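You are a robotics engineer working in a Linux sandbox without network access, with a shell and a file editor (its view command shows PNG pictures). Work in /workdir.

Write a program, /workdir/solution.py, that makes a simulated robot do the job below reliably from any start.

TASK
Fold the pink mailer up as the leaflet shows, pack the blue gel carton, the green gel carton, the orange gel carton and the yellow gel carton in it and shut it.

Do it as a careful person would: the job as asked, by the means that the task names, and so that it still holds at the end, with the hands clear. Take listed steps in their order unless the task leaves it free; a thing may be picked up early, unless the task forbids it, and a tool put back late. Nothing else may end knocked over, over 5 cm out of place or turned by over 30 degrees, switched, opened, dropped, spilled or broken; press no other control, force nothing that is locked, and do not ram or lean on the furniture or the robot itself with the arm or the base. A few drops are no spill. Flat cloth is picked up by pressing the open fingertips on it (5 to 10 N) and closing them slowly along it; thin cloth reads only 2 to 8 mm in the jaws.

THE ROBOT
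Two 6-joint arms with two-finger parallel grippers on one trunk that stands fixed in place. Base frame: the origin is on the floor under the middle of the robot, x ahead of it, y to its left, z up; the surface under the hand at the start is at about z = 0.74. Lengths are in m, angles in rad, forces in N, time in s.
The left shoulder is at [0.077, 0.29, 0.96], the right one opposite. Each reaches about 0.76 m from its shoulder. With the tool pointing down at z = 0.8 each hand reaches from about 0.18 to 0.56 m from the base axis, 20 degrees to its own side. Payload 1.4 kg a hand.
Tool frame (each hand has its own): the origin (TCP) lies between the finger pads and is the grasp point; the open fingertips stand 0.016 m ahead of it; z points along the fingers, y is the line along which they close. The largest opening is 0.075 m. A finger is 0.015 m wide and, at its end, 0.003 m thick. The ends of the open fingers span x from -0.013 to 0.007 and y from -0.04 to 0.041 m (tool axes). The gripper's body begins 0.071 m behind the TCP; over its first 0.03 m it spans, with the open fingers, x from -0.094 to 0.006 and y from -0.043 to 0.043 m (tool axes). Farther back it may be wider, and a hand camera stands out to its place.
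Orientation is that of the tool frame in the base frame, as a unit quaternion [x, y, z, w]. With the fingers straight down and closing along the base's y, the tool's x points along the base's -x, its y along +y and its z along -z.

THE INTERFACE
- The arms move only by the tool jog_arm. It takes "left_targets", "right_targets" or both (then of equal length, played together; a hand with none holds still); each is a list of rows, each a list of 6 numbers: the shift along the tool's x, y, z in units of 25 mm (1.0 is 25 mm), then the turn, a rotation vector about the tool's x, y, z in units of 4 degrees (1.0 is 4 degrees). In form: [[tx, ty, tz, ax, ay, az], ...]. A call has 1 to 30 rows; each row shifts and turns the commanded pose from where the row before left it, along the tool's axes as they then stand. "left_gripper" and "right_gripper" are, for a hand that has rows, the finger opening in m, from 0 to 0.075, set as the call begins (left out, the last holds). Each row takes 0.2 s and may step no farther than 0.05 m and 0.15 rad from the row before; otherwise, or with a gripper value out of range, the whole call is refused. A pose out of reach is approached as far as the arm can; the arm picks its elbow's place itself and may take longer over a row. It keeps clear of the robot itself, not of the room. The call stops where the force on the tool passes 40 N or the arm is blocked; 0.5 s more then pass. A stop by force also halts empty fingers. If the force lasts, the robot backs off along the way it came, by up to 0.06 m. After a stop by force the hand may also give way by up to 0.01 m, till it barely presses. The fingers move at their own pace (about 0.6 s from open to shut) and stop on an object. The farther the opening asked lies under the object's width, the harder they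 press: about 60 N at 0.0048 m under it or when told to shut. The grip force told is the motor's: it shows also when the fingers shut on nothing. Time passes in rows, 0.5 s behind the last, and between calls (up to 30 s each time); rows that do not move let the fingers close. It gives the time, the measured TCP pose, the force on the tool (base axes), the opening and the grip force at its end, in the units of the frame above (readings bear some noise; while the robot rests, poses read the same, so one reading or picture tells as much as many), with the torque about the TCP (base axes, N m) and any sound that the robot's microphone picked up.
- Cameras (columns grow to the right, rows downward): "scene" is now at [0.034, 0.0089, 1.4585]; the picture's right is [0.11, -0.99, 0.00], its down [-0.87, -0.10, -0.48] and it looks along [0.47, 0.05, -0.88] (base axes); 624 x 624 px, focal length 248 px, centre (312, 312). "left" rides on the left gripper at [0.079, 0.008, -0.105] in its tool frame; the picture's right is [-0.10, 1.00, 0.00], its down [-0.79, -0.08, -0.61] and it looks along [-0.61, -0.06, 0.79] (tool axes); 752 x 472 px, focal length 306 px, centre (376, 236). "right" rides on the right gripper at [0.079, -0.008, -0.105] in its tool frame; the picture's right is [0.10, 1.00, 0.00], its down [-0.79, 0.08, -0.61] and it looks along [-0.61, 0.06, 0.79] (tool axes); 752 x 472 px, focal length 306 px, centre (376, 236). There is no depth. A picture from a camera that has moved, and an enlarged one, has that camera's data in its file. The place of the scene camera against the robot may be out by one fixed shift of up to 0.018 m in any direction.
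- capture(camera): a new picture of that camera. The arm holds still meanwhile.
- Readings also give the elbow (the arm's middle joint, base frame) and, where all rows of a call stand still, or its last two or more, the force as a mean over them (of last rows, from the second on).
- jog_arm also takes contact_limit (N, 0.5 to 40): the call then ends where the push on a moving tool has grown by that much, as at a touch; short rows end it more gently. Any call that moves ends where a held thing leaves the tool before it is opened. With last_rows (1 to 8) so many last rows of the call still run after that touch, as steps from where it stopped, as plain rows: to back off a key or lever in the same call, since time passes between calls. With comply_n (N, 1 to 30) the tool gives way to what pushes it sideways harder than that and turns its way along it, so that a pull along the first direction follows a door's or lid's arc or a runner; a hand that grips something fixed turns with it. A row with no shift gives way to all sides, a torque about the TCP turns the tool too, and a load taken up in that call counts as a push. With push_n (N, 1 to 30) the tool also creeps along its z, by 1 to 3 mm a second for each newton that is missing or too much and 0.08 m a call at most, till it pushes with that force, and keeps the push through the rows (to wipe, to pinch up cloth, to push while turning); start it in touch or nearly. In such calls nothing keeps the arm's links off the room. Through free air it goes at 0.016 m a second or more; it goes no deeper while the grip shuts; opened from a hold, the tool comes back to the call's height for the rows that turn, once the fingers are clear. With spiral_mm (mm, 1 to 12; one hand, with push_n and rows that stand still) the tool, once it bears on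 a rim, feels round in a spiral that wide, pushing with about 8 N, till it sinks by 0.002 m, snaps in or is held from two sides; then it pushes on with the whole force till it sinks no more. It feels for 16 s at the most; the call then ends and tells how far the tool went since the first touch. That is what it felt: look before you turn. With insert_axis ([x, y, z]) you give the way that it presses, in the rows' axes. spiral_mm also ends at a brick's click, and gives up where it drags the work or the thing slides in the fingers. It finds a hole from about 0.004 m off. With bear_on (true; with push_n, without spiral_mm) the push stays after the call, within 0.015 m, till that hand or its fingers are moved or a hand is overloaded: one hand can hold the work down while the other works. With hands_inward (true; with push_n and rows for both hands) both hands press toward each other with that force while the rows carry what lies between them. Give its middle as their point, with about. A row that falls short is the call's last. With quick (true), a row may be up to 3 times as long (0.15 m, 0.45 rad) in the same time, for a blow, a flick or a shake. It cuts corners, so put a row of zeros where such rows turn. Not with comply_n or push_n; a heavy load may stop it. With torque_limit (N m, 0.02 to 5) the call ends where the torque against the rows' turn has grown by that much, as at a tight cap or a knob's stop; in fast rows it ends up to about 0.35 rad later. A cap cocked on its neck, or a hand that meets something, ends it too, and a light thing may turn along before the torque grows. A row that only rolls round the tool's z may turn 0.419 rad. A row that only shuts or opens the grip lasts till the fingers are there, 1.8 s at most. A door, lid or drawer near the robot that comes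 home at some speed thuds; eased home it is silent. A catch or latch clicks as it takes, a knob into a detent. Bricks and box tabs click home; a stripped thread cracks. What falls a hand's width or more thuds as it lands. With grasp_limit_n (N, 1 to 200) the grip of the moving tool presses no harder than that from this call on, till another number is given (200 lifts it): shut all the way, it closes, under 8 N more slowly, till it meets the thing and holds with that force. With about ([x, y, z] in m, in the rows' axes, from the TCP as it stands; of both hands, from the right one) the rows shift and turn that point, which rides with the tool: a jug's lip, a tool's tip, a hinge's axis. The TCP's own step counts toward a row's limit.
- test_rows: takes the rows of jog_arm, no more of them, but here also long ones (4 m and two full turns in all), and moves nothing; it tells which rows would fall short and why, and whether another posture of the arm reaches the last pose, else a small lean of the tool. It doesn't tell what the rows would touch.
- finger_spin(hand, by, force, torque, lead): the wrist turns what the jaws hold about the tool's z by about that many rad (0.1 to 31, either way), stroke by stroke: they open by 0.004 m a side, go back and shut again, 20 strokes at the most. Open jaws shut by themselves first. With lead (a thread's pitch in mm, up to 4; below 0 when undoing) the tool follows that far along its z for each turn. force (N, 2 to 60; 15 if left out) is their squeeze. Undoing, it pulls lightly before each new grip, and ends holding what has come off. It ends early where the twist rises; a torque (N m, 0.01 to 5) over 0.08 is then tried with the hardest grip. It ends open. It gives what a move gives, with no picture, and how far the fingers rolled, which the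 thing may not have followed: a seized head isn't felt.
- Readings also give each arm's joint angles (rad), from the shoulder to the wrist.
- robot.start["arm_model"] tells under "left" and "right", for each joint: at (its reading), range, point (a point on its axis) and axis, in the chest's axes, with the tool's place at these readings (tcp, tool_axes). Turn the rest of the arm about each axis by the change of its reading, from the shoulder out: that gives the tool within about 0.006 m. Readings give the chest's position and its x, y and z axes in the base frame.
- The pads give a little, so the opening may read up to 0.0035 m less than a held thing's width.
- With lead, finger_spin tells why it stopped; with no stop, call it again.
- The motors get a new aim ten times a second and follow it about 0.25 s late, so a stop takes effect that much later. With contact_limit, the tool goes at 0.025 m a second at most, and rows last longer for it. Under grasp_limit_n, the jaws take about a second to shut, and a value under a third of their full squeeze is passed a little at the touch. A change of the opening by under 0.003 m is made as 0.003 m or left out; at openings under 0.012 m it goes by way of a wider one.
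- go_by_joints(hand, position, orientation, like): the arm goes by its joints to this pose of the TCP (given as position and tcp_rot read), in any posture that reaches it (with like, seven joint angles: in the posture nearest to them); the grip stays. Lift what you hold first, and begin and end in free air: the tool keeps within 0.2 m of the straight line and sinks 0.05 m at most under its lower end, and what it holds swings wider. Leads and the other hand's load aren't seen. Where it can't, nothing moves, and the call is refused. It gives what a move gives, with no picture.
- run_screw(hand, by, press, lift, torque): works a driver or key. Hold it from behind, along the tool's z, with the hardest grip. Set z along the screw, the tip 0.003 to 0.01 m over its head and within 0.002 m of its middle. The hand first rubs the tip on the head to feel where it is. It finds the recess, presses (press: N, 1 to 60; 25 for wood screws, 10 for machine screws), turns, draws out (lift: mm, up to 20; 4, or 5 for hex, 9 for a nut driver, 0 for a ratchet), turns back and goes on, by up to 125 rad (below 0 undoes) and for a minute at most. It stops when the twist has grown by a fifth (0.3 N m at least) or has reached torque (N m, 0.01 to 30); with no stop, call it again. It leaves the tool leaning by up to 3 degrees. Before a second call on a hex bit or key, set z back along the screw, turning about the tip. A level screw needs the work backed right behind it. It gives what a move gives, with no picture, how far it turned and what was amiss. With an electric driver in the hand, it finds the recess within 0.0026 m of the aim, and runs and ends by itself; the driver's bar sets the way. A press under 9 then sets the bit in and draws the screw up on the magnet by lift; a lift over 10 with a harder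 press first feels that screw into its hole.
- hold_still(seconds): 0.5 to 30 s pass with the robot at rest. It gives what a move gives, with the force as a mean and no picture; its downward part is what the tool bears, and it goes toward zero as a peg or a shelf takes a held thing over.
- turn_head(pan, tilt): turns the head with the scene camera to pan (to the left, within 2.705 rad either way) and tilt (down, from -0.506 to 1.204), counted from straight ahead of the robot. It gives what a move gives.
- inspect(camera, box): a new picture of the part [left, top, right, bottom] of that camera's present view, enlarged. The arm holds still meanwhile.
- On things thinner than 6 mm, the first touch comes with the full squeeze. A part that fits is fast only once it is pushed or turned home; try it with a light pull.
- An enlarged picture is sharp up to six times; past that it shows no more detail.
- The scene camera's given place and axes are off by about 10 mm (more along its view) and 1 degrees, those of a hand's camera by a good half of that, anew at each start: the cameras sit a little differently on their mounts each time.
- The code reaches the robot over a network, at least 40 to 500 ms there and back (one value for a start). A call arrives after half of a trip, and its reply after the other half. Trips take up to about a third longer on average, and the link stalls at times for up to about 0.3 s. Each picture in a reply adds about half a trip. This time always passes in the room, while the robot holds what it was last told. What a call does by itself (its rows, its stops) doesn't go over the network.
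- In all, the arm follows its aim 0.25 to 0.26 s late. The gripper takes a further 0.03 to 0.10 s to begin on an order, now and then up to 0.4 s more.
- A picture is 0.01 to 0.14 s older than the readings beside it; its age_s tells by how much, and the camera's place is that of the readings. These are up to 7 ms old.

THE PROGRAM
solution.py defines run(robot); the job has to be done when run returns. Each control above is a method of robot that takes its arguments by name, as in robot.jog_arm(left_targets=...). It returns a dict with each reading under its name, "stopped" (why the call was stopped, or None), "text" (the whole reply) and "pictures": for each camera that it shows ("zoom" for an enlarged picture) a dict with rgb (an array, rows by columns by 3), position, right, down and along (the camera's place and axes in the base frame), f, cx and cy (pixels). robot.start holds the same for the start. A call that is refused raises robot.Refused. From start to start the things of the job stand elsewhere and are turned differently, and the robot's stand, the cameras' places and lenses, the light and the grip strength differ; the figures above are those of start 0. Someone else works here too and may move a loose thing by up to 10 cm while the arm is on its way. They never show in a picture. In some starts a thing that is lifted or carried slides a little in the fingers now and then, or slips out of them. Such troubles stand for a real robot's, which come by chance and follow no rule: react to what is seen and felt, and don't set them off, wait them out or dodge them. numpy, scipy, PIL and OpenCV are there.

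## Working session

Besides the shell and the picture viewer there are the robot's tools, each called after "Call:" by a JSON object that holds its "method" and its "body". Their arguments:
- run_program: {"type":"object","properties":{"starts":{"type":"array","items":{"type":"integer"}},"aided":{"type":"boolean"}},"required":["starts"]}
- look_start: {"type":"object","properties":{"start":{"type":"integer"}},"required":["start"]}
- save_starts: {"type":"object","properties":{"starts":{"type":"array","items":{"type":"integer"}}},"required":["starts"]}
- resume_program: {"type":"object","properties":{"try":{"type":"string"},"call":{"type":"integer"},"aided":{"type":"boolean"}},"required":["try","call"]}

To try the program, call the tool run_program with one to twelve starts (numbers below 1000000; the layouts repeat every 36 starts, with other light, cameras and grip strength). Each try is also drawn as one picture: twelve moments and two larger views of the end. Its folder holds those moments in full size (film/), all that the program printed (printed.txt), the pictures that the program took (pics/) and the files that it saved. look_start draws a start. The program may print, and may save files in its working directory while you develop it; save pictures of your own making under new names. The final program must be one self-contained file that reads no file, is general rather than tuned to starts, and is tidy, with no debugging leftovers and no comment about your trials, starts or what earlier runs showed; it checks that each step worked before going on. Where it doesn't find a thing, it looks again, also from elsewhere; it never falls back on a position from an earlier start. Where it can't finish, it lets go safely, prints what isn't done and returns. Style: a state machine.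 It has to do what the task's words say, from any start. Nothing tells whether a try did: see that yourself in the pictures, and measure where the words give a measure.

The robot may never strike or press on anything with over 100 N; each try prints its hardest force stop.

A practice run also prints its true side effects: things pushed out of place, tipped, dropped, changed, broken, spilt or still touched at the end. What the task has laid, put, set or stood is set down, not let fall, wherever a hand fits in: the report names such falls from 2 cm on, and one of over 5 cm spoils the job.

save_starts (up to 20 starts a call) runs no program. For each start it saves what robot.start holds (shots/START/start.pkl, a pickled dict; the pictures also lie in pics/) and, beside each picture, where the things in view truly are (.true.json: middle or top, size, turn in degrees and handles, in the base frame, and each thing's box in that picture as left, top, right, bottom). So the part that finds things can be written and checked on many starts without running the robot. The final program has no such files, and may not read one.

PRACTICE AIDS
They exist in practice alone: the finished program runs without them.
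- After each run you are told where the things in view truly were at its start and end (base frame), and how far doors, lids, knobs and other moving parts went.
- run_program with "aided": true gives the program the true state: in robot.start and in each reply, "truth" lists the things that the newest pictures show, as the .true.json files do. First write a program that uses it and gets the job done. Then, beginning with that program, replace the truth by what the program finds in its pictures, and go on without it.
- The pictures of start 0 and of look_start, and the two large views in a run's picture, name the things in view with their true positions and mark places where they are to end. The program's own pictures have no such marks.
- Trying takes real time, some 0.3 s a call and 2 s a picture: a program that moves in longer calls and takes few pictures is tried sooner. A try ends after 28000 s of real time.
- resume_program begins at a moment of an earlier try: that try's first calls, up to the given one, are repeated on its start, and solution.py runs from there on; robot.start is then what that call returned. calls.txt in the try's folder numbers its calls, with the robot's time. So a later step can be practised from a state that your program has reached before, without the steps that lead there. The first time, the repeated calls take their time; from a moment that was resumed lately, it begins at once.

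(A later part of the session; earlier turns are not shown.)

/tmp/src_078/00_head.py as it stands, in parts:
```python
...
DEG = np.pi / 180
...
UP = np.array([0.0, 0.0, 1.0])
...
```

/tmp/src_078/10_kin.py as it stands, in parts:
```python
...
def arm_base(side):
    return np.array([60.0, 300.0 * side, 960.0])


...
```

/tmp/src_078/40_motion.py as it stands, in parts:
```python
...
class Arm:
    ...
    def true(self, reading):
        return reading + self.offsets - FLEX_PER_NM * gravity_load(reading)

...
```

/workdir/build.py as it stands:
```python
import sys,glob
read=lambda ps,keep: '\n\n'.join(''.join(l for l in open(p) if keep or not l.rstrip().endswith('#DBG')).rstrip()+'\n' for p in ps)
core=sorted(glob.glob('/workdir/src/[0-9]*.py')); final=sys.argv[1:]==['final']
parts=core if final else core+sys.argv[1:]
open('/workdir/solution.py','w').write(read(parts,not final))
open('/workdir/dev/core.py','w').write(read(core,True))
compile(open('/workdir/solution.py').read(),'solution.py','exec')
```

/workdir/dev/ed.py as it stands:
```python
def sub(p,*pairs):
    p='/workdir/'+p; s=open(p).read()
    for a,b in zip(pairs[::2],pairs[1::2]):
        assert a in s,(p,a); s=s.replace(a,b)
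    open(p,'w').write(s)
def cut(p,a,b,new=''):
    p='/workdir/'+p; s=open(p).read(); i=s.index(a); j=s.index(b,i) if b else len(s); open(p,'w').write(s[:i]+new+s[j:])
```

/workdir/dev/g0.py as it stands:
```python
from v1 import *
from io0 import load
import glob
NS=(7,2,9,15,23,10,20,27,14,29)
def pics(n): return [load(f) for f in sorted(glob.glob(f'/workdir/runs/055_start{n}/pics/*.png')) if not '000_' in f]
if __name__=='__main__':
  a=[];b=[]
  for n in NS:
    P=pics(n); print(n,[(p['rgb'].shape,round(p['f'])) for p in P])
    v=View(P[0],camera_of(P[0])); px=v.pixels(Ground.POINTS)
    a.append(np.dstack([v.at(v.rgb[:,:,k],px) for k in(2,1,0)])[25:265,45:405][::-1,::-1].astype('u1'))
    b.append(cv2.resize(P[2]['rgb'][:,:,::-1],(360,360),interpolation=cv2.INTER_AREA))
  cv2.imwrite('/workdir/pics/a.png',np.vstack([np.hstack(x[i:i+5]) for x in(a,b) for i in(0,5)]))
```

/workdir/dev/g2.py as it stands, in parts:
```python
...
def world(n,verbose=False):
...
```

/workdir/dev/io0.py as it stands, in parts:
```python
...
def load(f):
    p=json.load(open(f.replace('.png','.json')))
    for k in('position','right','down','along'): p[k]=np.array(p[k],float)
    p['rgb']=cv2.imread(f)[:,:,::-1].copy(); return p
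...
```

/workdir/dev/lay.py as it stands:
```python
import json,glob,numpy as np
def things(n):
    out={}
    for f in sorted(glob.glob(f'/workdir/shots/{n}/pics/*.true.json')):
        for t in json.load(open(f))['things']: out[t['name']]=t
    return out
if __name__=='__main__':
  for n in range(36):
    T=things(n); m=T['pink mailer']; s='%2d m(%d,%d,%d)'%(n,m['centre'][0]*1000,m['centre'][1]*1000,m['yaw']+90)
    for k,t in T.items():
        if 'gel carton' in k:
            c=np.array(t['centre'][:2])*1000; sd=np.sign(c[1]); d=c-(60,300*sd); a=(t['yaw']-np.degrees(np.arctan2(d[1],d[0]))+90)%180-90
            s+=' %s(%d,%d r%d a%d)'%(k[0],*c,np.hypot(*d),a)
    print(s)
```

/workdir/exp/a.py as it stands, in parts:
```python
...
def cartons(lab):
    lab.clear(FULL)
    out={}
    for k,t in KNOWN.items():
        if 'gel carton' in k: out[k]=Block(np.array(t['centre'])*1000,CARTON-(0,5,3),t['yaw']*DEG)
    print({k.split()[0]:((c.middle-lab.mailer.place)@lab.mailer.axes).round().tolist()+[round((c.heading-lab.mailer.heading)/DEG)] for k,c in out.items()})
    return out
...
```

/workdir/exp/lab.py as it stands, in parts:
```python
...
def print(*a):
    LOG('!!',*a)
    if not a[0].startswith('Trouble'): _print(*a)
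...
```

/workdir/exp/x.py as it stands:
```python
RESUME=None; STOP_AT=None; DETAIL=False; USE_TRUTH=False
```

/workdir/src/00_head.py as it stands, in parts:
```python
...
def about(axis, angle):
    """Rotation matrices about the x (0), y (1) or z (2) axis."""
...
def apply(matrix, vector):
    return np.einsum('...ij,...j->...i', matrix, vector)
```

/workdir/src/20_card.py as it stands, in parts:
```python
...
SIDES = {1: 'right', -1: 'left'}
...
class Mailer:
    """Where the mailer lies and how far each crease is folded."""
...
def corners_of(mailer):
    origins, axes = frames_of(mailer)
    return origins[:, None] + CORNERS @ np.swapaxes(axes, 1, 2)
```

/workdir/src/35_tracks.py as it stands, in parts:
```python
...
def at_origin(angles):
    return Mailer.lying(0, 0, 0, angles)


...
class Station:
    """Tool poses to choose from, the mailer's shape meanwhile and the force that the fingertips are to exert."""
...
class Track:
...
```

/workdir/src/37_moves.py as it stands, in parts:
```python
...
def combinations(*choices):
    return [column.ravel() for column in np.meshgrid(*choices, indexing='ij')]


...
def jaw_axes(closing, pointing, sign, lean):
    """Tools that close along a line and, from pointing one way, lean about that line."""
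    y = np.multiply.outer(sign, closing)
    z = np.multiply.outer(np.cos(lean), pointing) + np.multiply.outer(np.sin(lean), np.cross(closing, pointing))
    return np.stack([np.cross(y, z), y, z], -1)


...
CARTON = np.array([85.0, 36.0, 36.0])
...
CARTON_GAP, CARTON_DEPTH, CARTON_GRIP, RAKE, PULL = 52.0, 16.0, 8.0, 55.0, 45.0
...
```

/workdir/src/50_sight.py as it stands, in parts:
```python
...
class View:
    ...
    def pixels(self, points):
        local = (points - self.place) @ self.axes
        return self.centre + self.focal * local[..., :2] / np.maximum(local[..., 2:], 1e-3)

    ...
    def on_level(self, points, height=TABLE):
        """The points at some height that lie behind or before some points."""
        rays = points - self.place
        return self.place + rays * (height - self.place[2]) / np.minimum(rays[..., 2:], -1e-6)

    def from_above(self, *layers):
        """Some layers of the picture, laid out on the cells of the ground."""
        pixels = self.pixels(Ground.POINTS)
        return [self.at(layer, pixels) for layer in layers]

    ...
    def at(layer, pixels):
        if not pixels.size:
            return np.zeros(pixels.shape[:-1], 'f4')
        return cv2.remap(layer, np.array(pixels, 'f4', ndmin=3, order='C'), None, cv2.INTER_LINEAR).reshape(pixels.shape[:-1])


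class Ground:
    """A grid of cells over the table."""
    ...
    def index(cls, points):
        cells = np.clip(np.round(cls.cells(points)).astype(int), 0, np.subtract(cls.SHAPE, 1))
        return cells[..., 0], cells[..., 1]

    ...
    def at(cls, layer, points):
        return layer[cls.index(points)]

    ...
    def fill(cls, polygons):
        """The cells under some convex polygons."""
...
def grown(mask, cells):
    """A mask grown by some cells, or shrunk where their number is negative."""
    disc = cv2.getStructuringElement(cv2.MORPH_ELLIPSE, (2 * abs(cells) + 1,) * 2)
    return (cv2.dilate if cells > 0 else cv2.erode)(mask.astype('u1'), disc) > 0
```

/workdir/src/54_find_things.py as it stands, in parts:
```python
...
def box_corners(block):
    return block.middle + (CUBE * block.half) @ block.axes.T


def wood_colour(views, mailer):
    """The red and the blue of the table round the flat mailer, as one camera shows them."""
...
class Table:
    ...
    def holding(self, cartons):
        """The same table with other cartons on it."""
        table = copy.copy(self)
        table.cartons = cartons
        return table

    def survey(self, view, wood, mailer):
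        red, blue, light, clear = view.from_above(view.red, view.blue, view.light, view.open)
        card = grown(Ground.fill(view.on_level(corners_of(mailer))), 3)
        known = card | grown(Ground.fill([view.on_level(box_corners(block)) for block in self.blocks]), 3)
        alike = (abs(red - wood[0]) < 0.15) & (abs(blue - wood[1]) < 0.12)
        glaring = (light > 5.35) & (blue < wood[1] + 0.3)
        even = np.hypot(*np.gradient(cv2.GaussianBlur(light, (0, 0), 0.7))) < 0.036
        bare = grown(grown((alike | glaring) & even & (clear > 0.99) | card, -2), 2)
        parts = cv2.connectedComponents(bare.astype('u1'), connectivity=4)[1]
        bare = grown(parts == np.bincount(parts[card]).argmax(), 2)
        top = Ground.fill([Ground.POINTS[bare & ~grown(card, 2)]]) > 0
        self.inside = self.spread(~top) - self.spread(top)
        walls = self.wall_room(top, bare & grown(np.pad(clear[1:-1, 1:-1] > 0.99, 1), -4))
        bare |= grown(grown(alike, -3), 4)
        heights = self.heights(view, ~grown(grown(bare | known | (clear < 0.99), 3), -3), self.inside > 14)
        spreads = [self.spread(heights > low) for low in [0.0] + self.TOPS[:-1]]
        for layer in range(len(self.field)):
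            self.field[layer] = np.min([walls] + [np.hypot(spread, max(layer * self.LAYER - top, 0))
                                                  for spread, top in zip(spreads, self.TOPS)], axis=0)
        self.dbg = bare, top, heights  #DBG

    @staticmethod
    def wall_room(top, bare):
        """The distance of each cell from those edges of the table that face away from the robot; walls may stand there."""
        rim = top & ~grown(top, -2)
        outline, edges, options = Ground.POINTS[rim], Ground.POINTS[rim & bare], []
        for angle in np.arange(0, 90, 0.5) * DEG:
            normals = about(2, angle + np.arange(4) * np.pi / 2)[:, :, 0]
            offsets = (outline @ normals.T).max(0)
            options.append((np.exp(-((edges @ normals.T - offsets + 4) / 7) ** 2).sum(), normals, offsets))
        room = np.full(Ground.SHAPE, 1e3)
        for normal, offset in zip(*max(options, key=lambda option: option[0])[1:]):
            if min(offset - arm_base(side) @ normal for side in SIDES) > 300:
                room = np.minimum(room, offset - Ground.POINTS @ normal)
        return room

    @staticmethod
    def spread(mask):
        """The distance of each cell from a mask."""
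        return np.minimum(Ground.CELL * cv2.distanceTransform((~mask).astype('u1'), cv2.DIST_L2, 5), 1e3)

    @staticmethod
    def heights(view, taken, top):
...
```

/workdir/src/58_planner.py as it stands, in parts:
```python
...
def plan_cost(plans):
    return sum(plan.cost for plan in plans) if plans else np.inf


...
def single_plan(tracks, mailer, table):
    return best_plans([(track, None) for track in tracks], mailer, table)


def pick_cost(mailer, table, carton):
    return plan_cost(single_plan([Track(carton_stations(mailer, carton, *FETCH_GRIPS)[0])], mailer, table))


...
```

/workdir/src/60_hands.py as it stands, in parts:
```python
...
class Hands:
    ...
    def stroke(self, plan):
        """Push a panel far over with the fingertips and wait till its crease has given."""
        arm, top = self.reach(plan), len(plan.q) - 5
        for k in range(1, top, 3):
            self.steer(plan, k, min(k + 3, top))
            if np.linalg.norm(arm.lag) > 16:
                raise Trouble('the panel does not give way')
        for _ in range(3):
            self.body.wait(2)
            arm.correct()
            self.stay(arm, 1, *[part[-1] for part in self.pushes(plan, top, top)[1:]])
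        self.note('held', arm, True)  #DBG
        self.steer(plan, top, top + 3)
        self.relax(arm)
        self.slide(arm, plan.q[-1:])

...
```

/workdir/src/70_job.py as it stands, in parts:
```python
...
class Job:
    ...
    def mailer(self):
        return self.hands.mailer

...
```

```bash
cd /workdir && export OMP_NUM_THREADS=1; sed -i 's/arm.lag) > 16:/arm.lag) > 13:/' src/60_hands.py; python3 build.py exp/lab.py exp/x.py; cd dev; (python3 s3.py "range(0,36,2)" > /tmp/a.txt 2>&1 &  python3 s3.py "range(1,36,2)" > /tmp/b.txt 2>&1; wait); sort -n /tmp/a.txt /tmp/b.txt | sed -E 's/\([0-9,-]+\) / /g' | cut -c1-150
```

```text
0 pabR0.0 pagR0.0 paoR0.0 payR0.3 close 0.0 cpu 1
1 >(360,80,0)0.1 pabR0.0 pagR0.0 payL0.1 paoR0.1 close 0.0 cpu 5
2 pabR0.0 pagR0.0 paoR0.0 payR0.0 close 0.0 cpu 1
3 pabR0.0 pagR0.0 paoR0.0 feyR0.2 payR0.0 close 0.0 cpu 1
4 febL0.2 pabL0.0 fegR0.1 pagL0.0 feoR0.2 paoL0.0 puyR0.7 feyR0.1 payL0.0 close 0.0 cpu 77
5 >(360,80,-10)0.1 pabR0.0 pagR0.0 paoR0.0 payR0.1 close 0.0 cpu 7
6 payR0.0 paoR0.0 pagR0.0 pabR0.0 close 0.0 cpu 1
7 pabR0.0 pagR0.0 paoR0.0 feyR0.1 payR0.0 close 0.0 cpu 5
8 pabR0.0 pagR0.0 payR0.0 paoR0.0 close 0.0 cpu 1
9 >(360,140,0)0.1 pagL0.1 paoL0.1 payR0.1 pabL0.1 close 0.1 cpu 14
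10 >(360,60,0)0.4 payR0.1 feoL0.1 paoL0.0 fegL0.1 pagL0.0 febL0.1 pabL0.0 close 0.0 cpu 21
11 >(360,100,0)0.1 pabR0.0 pagR0.0 paoR0.0 payL0.1 close 0.0 cpu 8
12 >(360,40,10)0.1 pabR0.1 pagR0.2 feoL0.1 paoL0.0 feyL0.1 payL0.0 close 0.0 cpu 18
13 >(380,100,10)0.0 pabR0.0 pagR0.0 paoR0.0 payR0.0 close 0.0 cpu 2
14 paoL0.1 pagL0.1 pabR0.3 feyL0.2 payL0.0 close 0.0 cpu 2
15 pagR0.0 paoR0.0 payR0.0 pabR0.2 close 0.0 cpu 1
16 pabR0.0 payR0.0 pagR0.0 paoR0.0 close 0.0 cpu 1
17 payR0.0 >(360,80,0)0.4 paoR0.1 fegR0.1 pagL0.0 febL0.1 pabL0.0 close 0.0 cpu 28
18 pabR0.1 payL0.1 pagR0.1 feoR0.1 paoL0.0 close 0.0 cpu 2
19 >(360,80,-10)0.5 feoL0.2 paoL0.0 payL0.2 fegR0.2 pagL0.0 febR0.3 pabR0.0 close 0.0 cpu 47
20 paoL0.1 feyR0.2 payR0.0 fegL0.2 pagL0.0 pubL0.7 febL0.2 pabL0.0 close 0.0 cpu 67
21 >(360,60,10)0.6 pabR0.0 pagR0.1 feoL0.1 paoL0.0 feyL0.3 payL0.0 close 0.0 cpu 51
22 pabR0.3 fegR0.1 pagL0.0 feoR0.3 paoR0.0 puyR1.5 puyR0.4 puyR0.2 feyR0.2 payR0.1 close 0.0 cpu 76
23 >(380,140,0)0.0 payR0.0 paoR0.0 pagR0.0 pabR0.0 close inf cpu 6
24 >(360,80,0)0.1 payR0.1 paoR0.1 pagL0.1 pabL0.1 close 0.0 cpu 12
25 >(360,40,10)0.6 payR0.0 feoL0.2 paoL0.0 fegL0.2 pagL0.0 FAIL [[746.0, 43.0]] close 0.0 cpu 66
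26 paoL0.1 febL0.2 pabL0.0 pagR0.3 feyL0.2 payL0.0 close 0.0 cpu 2
27 pagL0.0 paoL0.0 febR0.1 pabL0.0 feyL0.3 payL0.0 close 0.0 cpu 49
28 febR0.1 pabL0.1 pagR0.2 raoR0.5 feoR0.1 paoL0.0 FAIL [[702.0, -264.0]] close 0.0 cpu 88
29 paoR0.0 pagR0.0 feyR0.1 payR0.0 febR0.2 pabR0.0 close 0.0 cpu 50
30 payR0.0 paoR0.0 pagR0.0 febR0.3 pabL0.0 close 0.0 cpu 8
31 pabR0.0 payR0.0 paoR0.0 pagR0.0 close 0.0 cpu 1
32 pagL0.1 paoL0.2 >(340,60,-10)0.5 pabR0.1 feyL0.2 payR0.0 close 0.0 cpu 42
33 pabL0.1 >(380,100,10)0.2 payR0.0 pagL0.1 raoR0.0 paoR0.0 close 0.0 cpu 15
34 >(360,60,0)0.3 payR0.1 paoR0.1 fegL0.1 pagL0.0 febL0.1 pabL0.0 close 0.0 cpu 18
35 payR0.0 paoR0.0 pagR0.0 pabR0.1 close 0.0 cpu 1
```

```bash
cd /workdir/dev && export OMP_NUM_THREADS=1; cat > s5.py <<'E'
from s3 import *
def stations2(mailer, carton, shifts, twists, yaws, leans):
    end, sign, lean, shift, twist, yaw = combinations([0, np.pi], [1, -1], leans, shifts, twists, yaws)
    grip = jaw_axes(np.array([0.0, 1.0, 0.0]), -UP, sign, -lean)
    spot = np.outer(shift, (1, 0, 0)) + np.outer(CARTON[2] / 2 - CARTON_DEPTH - 6 * abs(np.sin(twist)), UP)
    lying = mailer.axes.T @ carton.axes @ about(2, end) @ about(0, twist)
    tips, axes = (carton.middle - mailer.place * (1, 1, 0)) @ mailer.axes + apply(lying, spot), about(2,yaw) @ lying @ grip
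    cost = 4 * twist ** 2 + ((shift - 12 * np.sin(lean)) / 40) ** 2*0 + 0.2 * lean ** 2*0+2*yaw**2
    shape, gap = at_origin(mailer.angles), CARTON_GAP + 20 * np.sin(max(twists))
    return [Station(shape, tips - 25 * axes[:, :, 2] + UP * 30, axes, gap, touch=False, cost=cost), Station(shape, tips, axes, gap),
            Station(shape, tips + UP * 48, axes, CARTON[1], touch=False)], np.c_[lean/DEG,shift,twist/DEG,yaw/DEG,sign]
for n in (4,20,22,25,28,33,21,27,19):
    v,m,cs,tray,S=world(n); m=Mailer.lying(380,60,-90*DEG,A)
    for col,c in S.cartons.items():
        T=S.holding({}); c0=pick_cost(m,T,c)
        if c0<0.25: continue
        side=min(SIDES,key=lambda s:np.linalg.norm(c.middle-arm_base(s))); d=(c.middle-arm_base(side))[:2]
        out='%d %s %s r%.0f rel%.0f room %.0f c0 %.2f'%(n,col,c.middle[:2].round(),np.linalg.norm(d),((c.heading-np.arctan2(d[1],d[0]))/DEG+90)%180-90,S.field[(10,*Ground.index(c.middle))],c0)
        for yaws in([0],[-20,-10,0,10,20],[-40,-30,30,40]):
            st,par=stations2(m,c,[-30.,-18,0,12],np.arange(-24,25,8)*DEG,np.array(yaws)*DEG,np.arange(0,71,7)*DEG)
            p=single_plan([Track(st)],m,T); out+=' | %.2f %s'%(plan_cost(p),par[p[0].ways[0]].round() if p else '')
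        print(out,flush=True)
E
python3 s5.py
```

```text
4 blue [656.  55.] r644 rel57 room 171 c0 0.26 | 0.12 [ 49. -18.   8.   0.   1.] | 0.06 [ 49. -30.   8.  10.   1.] | 0.22 [ 49. -30.  -8.  30.   1.]
4 yellow [ 768. -122.] r730 rel15 room 158 c0 0.48 | 0.08 [ 56. -30.   0.   0.   1.] | 0.08 [ 56. -30.   0.   0.   1.] | 0.26 [ 56. -30.   0. -30.   1.]
20 blue [739.  64.] r719 rel-35 room 129 c0 inf | 0.36 [ 56. -30.   8.   0.   1.] | 0.16 [ 56. -30.   0.  20.   1.] | 0.26 [ 56. -30.   0.  30.   1.]
20 yellow [563. -50.] r562 rel-86 room 306 c0 0.33 | 0.27 [ 14. -30. -16.   0.   1.] | 0.03 [ 42.  12.   0. -10.   1.] | 0.18 [ 49. -18.   0. -30.   1.]
22 orange [ 739. -121.] r702 rel15 room 213 c0 0.58 | 0.41 [ 49. -30. -16.   0.   1.] | 0.12 [ 49. -30.  -8. -20.   1.] | 0.18 [ 49. -30.   0. -30.   1.]
22 yellow [ 773. -182.] r723 rel17 room 170 c0 inf | inf  | inf  | inf 
25 blue [746.  43.] r733 rel-16 room 138 c0 1.10 | 0.18 [ 56. -30.   0.   0.   1.] | 0.18 [ 56. -30.   0.   0.   1.] | inf 
25 green [701. -11.] r703 rel-66 room 193 c0 inf | inf  | inf  | 0.79 [ 49. -18.  16.  40.   1.]
25 orange [657. -66.] r641 rel-60 room 252 c0 0.46 | 0.41 [42.  0. 16.  0.  1.] | 0.16 [42. 12.  8. 20.  1.] | 0.21 [42. 12.  8. 30.  1.]
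25 yellow [ 612. -120.] r581 rel-61 room 228 c0 0.33 | 0.31 [14. 12. 16.  0.  1.] | 0.05 [ 42.   0.   8. -10.   1.] | 0.18 [ 28. -18.   0.  30.   1.]
28 orange [ 654. -213.] r600 rel36 room 136 c0 inf | inf  | inf  | 0.69 [ 42.  12. -16. -40.   1.]
28 yellow [ 702. -264.] r643 rel37 room 134 c0 inf | inf  | inf  | inf 
33 orange [540. -73.] r531 rel-72 room 320 c0 0.42 | 0.27 [  7. -30. -16.   0.  -1.] | 0.06 [ 14. -30.  -8. -10.   1.] | 0.18 [ 42.  12.   0. -30.   1.]
21 yellow [685. -18.] r686 rel88 room 190 c0 inf | inf  | 0.41 [ 49. -30.   8.  20.   1.] | 0.43 [ 49. -30.   0.  30.   1.]
27 blue [495. -16.] r520 rel81 room 320 c0 0.29 | 0.03 [ 42. -30.  -8.   0.  -1.] | 0.02 [ 42. -30.   0. -10.  -1.] | 0.28 [ 56. -30.   0. -30.   1.]
27 yellow [691.  58.] r676 rel-51 room 121 c0 0.58 | 0.31 [ 56. -30.   8.   0.   1.] | 0.06 [ 49. -30.   8.  10.   1.] | 0.19 [ 49. -18.   0.  30.   1.]
19 blue [718. -13.] r718 rel21 room 146 c0 0.35 | 0.08 [ 56. -30.   0.   0.   1.] | 0.08 [ 56. -30.   0.   0.   1.] | 0.26 [ 56. -30.   0. -30.   1.]
19 green [671.  38.] r665 rel63 room 153 c0 0.26 | 0.00 [ 49. -18.   0.   0.   1.] | 0.00 [ 49. -18.   0.   0.   1.] | 0.36 [ 56. -30.  -8.  30.   1.]
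19 yellow [577. 142.] r541 rel56 room 212 c0 inf | inf  | 0.13 [  0. -18.   8.  20.   1.] | 0.21 [ 7.  0. -8. 30.  1.]
```

```bash
cd /workdir/dev && export OMP_NUM_THREADS=1; cat > s6.py <<'E'
from g2 import *
ims=[];pp=[]
for n in eval(sys.argv[1]):
    v,m,cs,tray,S=world(n); px=v.pixels(Ground.POINTS); bare,top,h=S.dbg
    im=np.dstack([v.at(v.rgb[:,:,k].astype('f4'),px) for k in(2,1,0)]); raw=im.copy()
    im[h>0]=im[h>0]*.4+np.c_[0*h[h>0],255-h[h>0]*.8,h[h>0]*.8]*.6
    im[top^grown(top,-1)]=(255,0,0); t=Ground.fill([box_corners(tray)])>0; im[t^grown(t,-1)]=(255,0,255)
    w=S.field[-1]<2; im[w]=im[w]*.5
    ims.append(np.vstack([cv2.resize(i[25:265,45:405][::-1,::-1].clip(0,255).astype('u1'),None,fx=2,fy=2) for i in(raw,im)]))
cv2.imwrite('/tmp/a.png',np.hstack(ims))
E
python3 s6.py "[22,28]"
```

```text
(no output)
```

View /tmp/a.png

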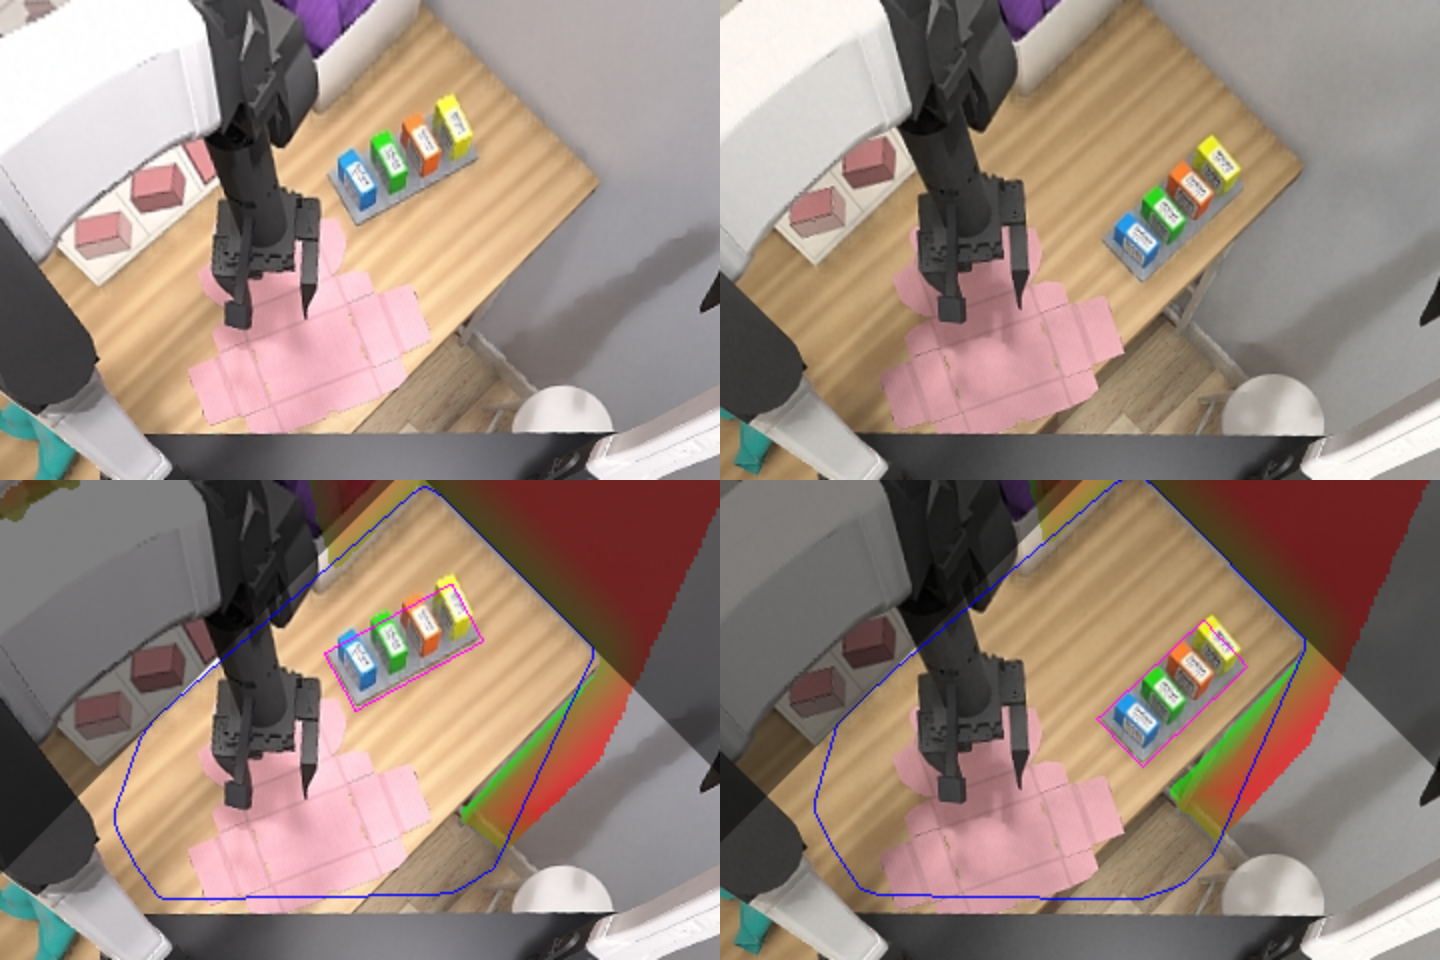

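```bash
cd /workdir/dev && export OMP_NUM_THREADS=1; cat > s7.py <<'E'
from g2 import *
ims=[]
for n in eval(sys.argv[1]):
    v,m,cs,tray,S=world(n); px=v.pixels(Ground.POINTS); bare,top,h=S.dbg
    im=np.dstack([v.at(v.rgb[:,:,k].astype('f4'),px) for k in(2,1,0)])
    im[h>0]=im[h>0]*.6+np.c_[0*h[h>0],255-h[h>0]*.8,h[h>0]*.8]*.4
    im[bare^grown(bare,-1)]=(255,255,0); im[top^grown(top,-1)]=(255,0,0)
    im=im[25:265,45:405][::-1,::-1].clip(0,255).astype('u1').copy(); cv2.putText(im,str(n),(5,235),0,.7,(255,255,255),2)
    ims.append(cv2.resize(im,(270,180),interpolation=cv2.INTER_AREA))
cv2.imwrite('/tmp/a.png',np.vstack([np.hstack(ims[i:i+6]) for i in range(0,len(ims),6)]))
E
python3 s7.py "range(36)"; cat v1.py | head -30; python3 - <<'E'
import json
for n in (22,28,7,3):
    T=json.load(open(f'/workdir/shots/{n}/pics/000_scene.true.json'))['things']
    print(n,[(t['name'],t.get('size'),t.get('centre',t.get('top')),t.get('yaw')) for t in T if 'mailer' not in t['name'] and 'carton' not in t['name']])
E
```

```text
import sys,pickle,time; sys.path.insert(0,'/workdir/dev')
from core import *
from lay import things
np.set_printoptions(suppress=True,precision=1,linewidth=200)
class R: pass
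def startview(n):
    r=R(); r.start=pickle.load(open(f'/workdir/shots/{n}/start.pkl','rb')); b=Body(r)
    p=r.start['pictures']['scene']; balls=np.vstack([a.balls() for a in b.arms])+(0,0,0,12)
    return View(p,camera_of(p),balls),b
if __name__=='__main__':
  print(len(EDGE_PANEL),EDGE_IS_CUT.sum())
  for n in range(36):
    v,b=startview(n); t=time.time()
    m,s=search_mailer(v,Mailer.lying(400,0,0),np.arange(0,360,4)*DEG); T=things(n)['pink mailer']
    v2,cov,c=fit_camera(m,v,20,.05,(10,8,6,4,3,3))
    print(n,'%.2f'%s,m.place[:2]-np.array(T['centre'][:2])*1000,'%.0f'%((m.heading/DEG-T['yaw']+180)%360-180),np.array(c),v2.place-v.place,'%.1fs'%(time.time()-t),end=' | ' if n%2==0 else '\n')
22 []
28 []
7 []
3 []
```

View /tmp/a.png

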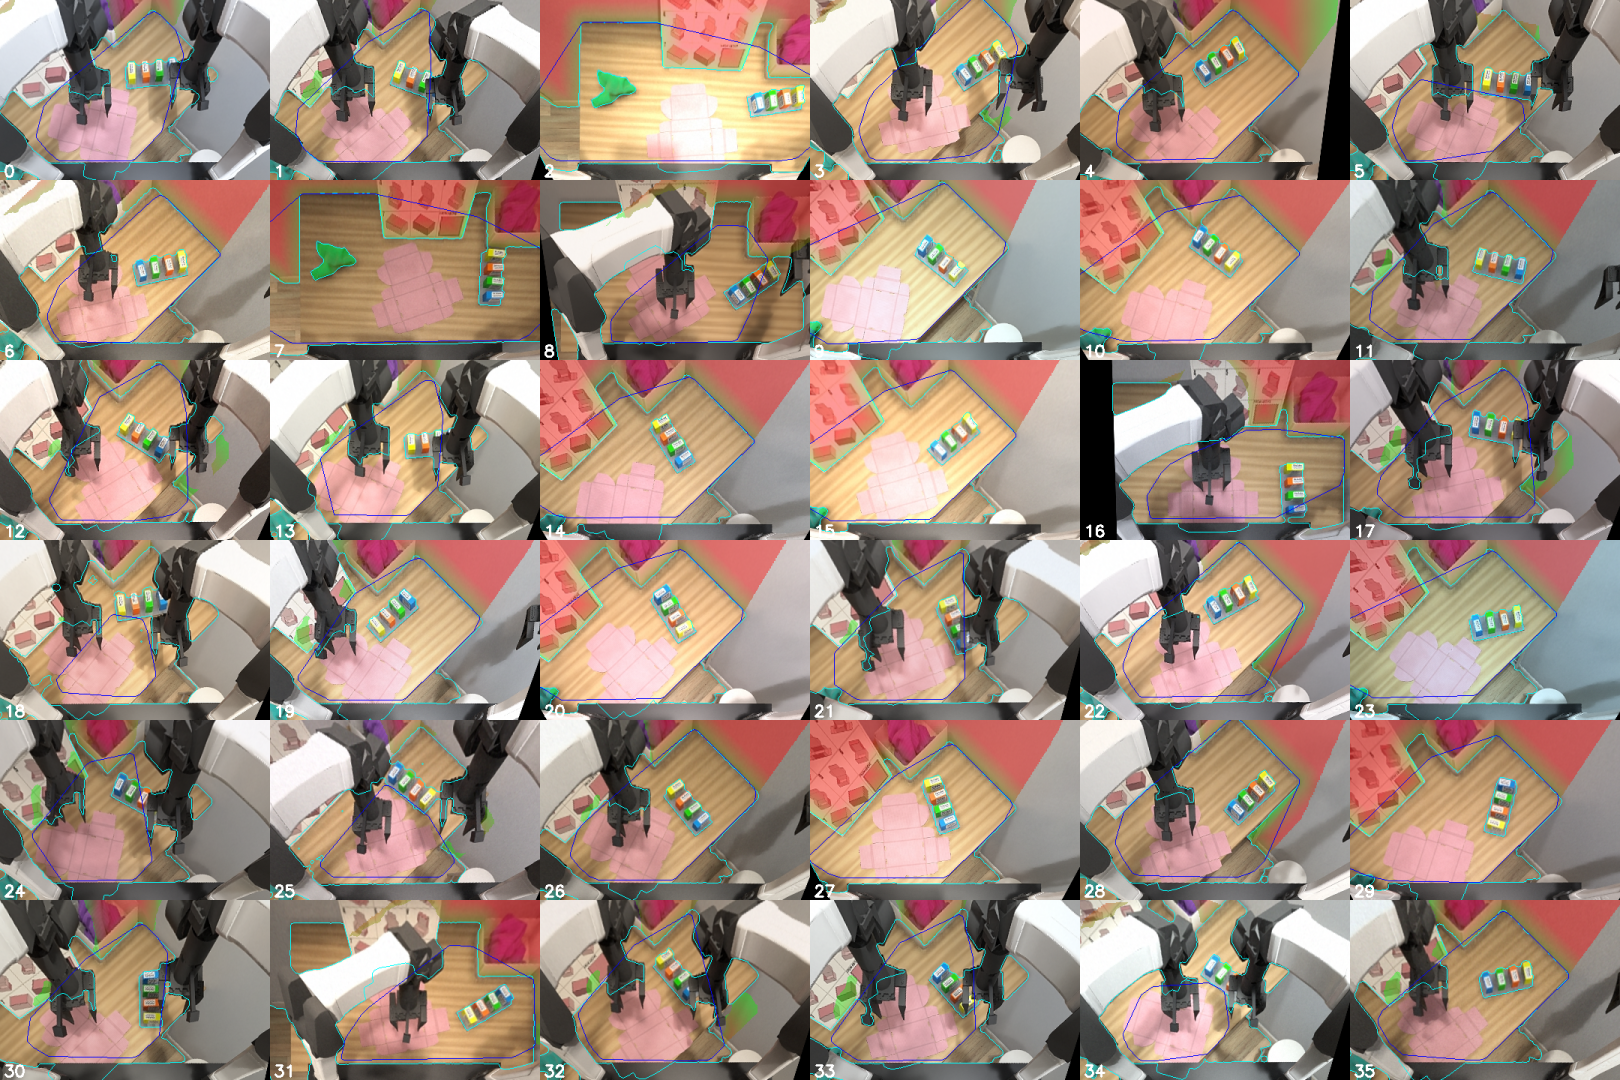

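```bash
cd /workdir/dev && export OMP_NUM_THREADS=1; cat > s8.py <<'E'
from g2 import *
for n in (3,12,17,19,22,25,28,32,33,6,21,30,2,7,9,10,14,15,20,23,27,29):
    v,m,cs,tray,S=world(n); wood=wood_colour([v],m)
    red, blue, light, clear = v.from_above(v.red, v.blue, v.light, v.open)
    card = grown(Ground.fill(v.on_level(corners_of(m))), 3)
    alike = (abs(red - wood[0]) < 0.15) & (abs(blue - wood[1]) < 0.12)
    glaring = (light > 5.35) & (blue < wood[1] + 0.3)
    even = np.hypot(*np.gradient(cv2.GaussianBlur(light, (0, 0), 0.7))) < 0.036
    b=grown(grown((alike | glaring) & even & (clear > 0.99) &~card, -2), 2)
    parts = cv2.connectedComponents(b.astype('u1'), connectivity=4)[1]
    out='%d'%n
    for k in np.unique(parts[grown(card,3)])[1:]:
        p=parts==k
        if p.sum()>60: out+=' | %d (%.0f,%.0f) %.2f %.2f %.1f'%(p.sum(),*Ground.POINTS[p].mean(0)[:2],np.median(red[p])-wood[0],np.median(blue[p])-wood[1],np.median(light[p]))
    print(out)
E
python3 s8.py
```

```text
3 | 227 (228,111) -0.01 0.00 5.3 | 473 (237,315) -0.01 -0.02 5.3 | 971 (331,-185) -0.04 0.05 5.0 | 422 (323,391) 0.02 -0.05 5.1 | 406 (425,364) 0.02 -0.05 5.2 | 7099 (804,-133) 0.01 -0.04 5.2 | 513 (518,356) -0.01 -0.03 5.3
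12 | 143 (235,-71) -0.00 0.02 4.7 | 1008 (307,364) 0.00 -0.06 5.2 | 873 (306,-188) -0.04 0.04 5.0 | 62 (499,-149) 0.03 -0.04 4.7 | 65 (559,-1) -0.01 -0.03 5.3 | 5561 (821,-59) 0.00 -0.06 5.1
17 | 765 (298,-184) -0.06 0.05 4.8 | 129 (251,-88) -0.02 0.00 4.6 | 283 (261,422) -0.00 -0.06 4.9 | 1545 (390,481) -0.00 -0.07 5.0 | 1703 (513,-72) 0.00 -0.05 4.9 | 3564 (828,-27) -0.01 -0.06 5.0
19 | 10983 (635,-98) -0.00 -0.04 5.3 | 293 (249,385) -0.02 -0.03 5.3 | 536 (325,500) 0.02 -0.06 5.1
22 | 751 (312,368) 0.01 -0.03 5.1 | 953 (295,-170) -0.05 0.06 5.0 | 1735 (469,388) 0.00 -0.02 5.3 | 9230 (710,-192) -0.01 -0.02 5.2
25 | 819 (289,-169) -0.05 0.01 4.9 | 875 (315,355) 0.00 -0.09 5.0 | 112 (521,-97) 0.01 -0.10 4.9
28 | 1295 (303,-151) -0.07 0.05 4.9 | 383 (316,411) 0.01 -0.06 4.8 | 295 (381,413) -0.01 -0.06 5.0 | 1753 (509,425) -0.02 -0.05 5.1 | 10172 (751,-115) -0.02 -0.04 5.0
32 | 105 (225,-67) -0.02 0.01 4.5 | 684 (275,-174) -0.07 0.04 4.8 | 887 (306,367) -0.01 -0.05 5.0 | 1182 (448,432) -0.01 -0.07 4.9 | 101 (535,40) -0.01 -0.05 5.1 | 1440 (763,91) -0.02 -0.05 5.0
33 | 288 (241,448) -0.00 -0.06 4.9 | 875 (327,511) -0.00 -0.07 5.0 | 172 (383,-119) 0.01 -0.06 4.9 | 69 (479,-7) 0.01 -0.07 5.0 | 3769 (765,50) -0.01 -0.06 5.1
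6 | 96 (214,29) -0.07 0.01 5.4 | 111 (296,-56) -0.08 0.01 5.4 | 8550 (688,-157) -0.01 -0.06 5.2 | 335 (422,388) -0.01 -0.07 5.2
21 | 247 (240,447) 0.00 -0.06 5.0 | 865 (279,-2) -0.04 0.00 5.3 | 1536 (374,511) 0.01 -0.06 5.1 | 3383 (744,80) -0.00 -0.05 5.1
30 | 6752 (626,26) -0.01 -0.03 5.1 | 102 (250,455) 0.00 -0.05 4.9 | 482 (342,526) -0.00 -0.03 5.1
2 | 30566 (514,33) 0.08 -0.01 5.3
7 | 21883 (555,437) -0.00 -0.03 4.9 | 12269 (479,-441) -0.00 -0.03 4.9
9 | 295 (216,563) 0.01 -0.00 5.3 | 16574 (664,73) -0.00 0.00 5.3 | 65 (262,629) 0.02 -0.02 5.3 | 4328 (475,768) 0.02 -0.02 5.2
10 | 20079 (576,120) -0.00 -0.02 5.2
14 | 18805 (570,114) -0.01 -0.02 5.2 | 62 (480,260) -0.02 -0.00 5.3
15 | 6366 (398,630) 0.04 -0.02 5.3 | 129 (232,84) -0.15 0.09 5.5 | 11476 (696,-21) 0.04 -0.00 5.3
20 | 17862 (594,180) 0.01 -0.01 5.3
23 | 597 (265,489) -0.00 -0.03 5.2 | 17676 (599,209) -0.01 -0.03 5.1
27 | 8056 (616,-97) -0.01 -0.03 5.2 | 2803 (368,534) -0.00 -0.03 5.2 | 226 (243,450) -0.01 -0.03 5.3 | 73 (676,135) 0.00 -0.03 5.2
29 | 18720 (576,114) -0.01 -0.03 5.1
```

```bash
cd /workdir && export OMP_NUM_THREADS=1; python3 - <<'E'
import sys; sys.path.insert(0,'dev')
from ed import *
sub('src/54_find_things.py',"""        bare = grown(grown((alike | glaring) & even & (clear > 0.99) | card, -2), 2)
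""","""        wooden, seen = (alike | glaring) & even & (clear > 0.99), grown(np.pad(clear[1:-1, 1:-1] > 0.99, 1), -4)
        bare = grown(grown(wooden | card, -2), 2) & ~self.floor(grown(grown(wooden & ~card, -2), 2), seen & ~grown(known, 3))
""","""        walls = self.wall_room(top, bare & grown(np.pad(clear[1:-1, 1:-1] > 0.99, 1), -4))""","""        walls = self.wall_room(top, bare & seen)""",
"""    @staticmethod
    def wall_room""","""    @staticmethod
    def floor(wooden, seen):
        \"\"\"The cells before the table's front edge: the longest straight rim that the largest patch of wood turns to the robot.\"\"\"
        parts = cv2.connectedComponents(wooden.astype('u1'), connectivity=4)[1]
        main = parts == 1 + np.bincount(parts.ravel(), minlength=2)[1:].argmax()
        cells, rim, best = Ground.POINTS[main][::7], Ground.POINTS[main & ~grown(main, -1) & seen], (35, UP, np.inf)
        for normal in about(2, np.arange(110, 250, 0.5) * DEG)[:, :, 0] if len(rim) else ():
            lines = np.percentile(cells @ normal, 85) + np.arange(0, 200, 2.0)
            lengths = np.exp(-((rim @ normal - lines[:, None]) / 4) ** 2).sum(1)
            best = max(best, (lengths.max(), normal, lines[lengths.argmax()]), key=lambda line: line[0])
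        return Ground.POINTS @ best[1] > best[2] + 4

    @staticmethod
    def wall_room""")
E
python3 build.py exp/lab.py exp/x.py; cd dev; python3 s7.py "range(36)"
```

```text
(no output)
```

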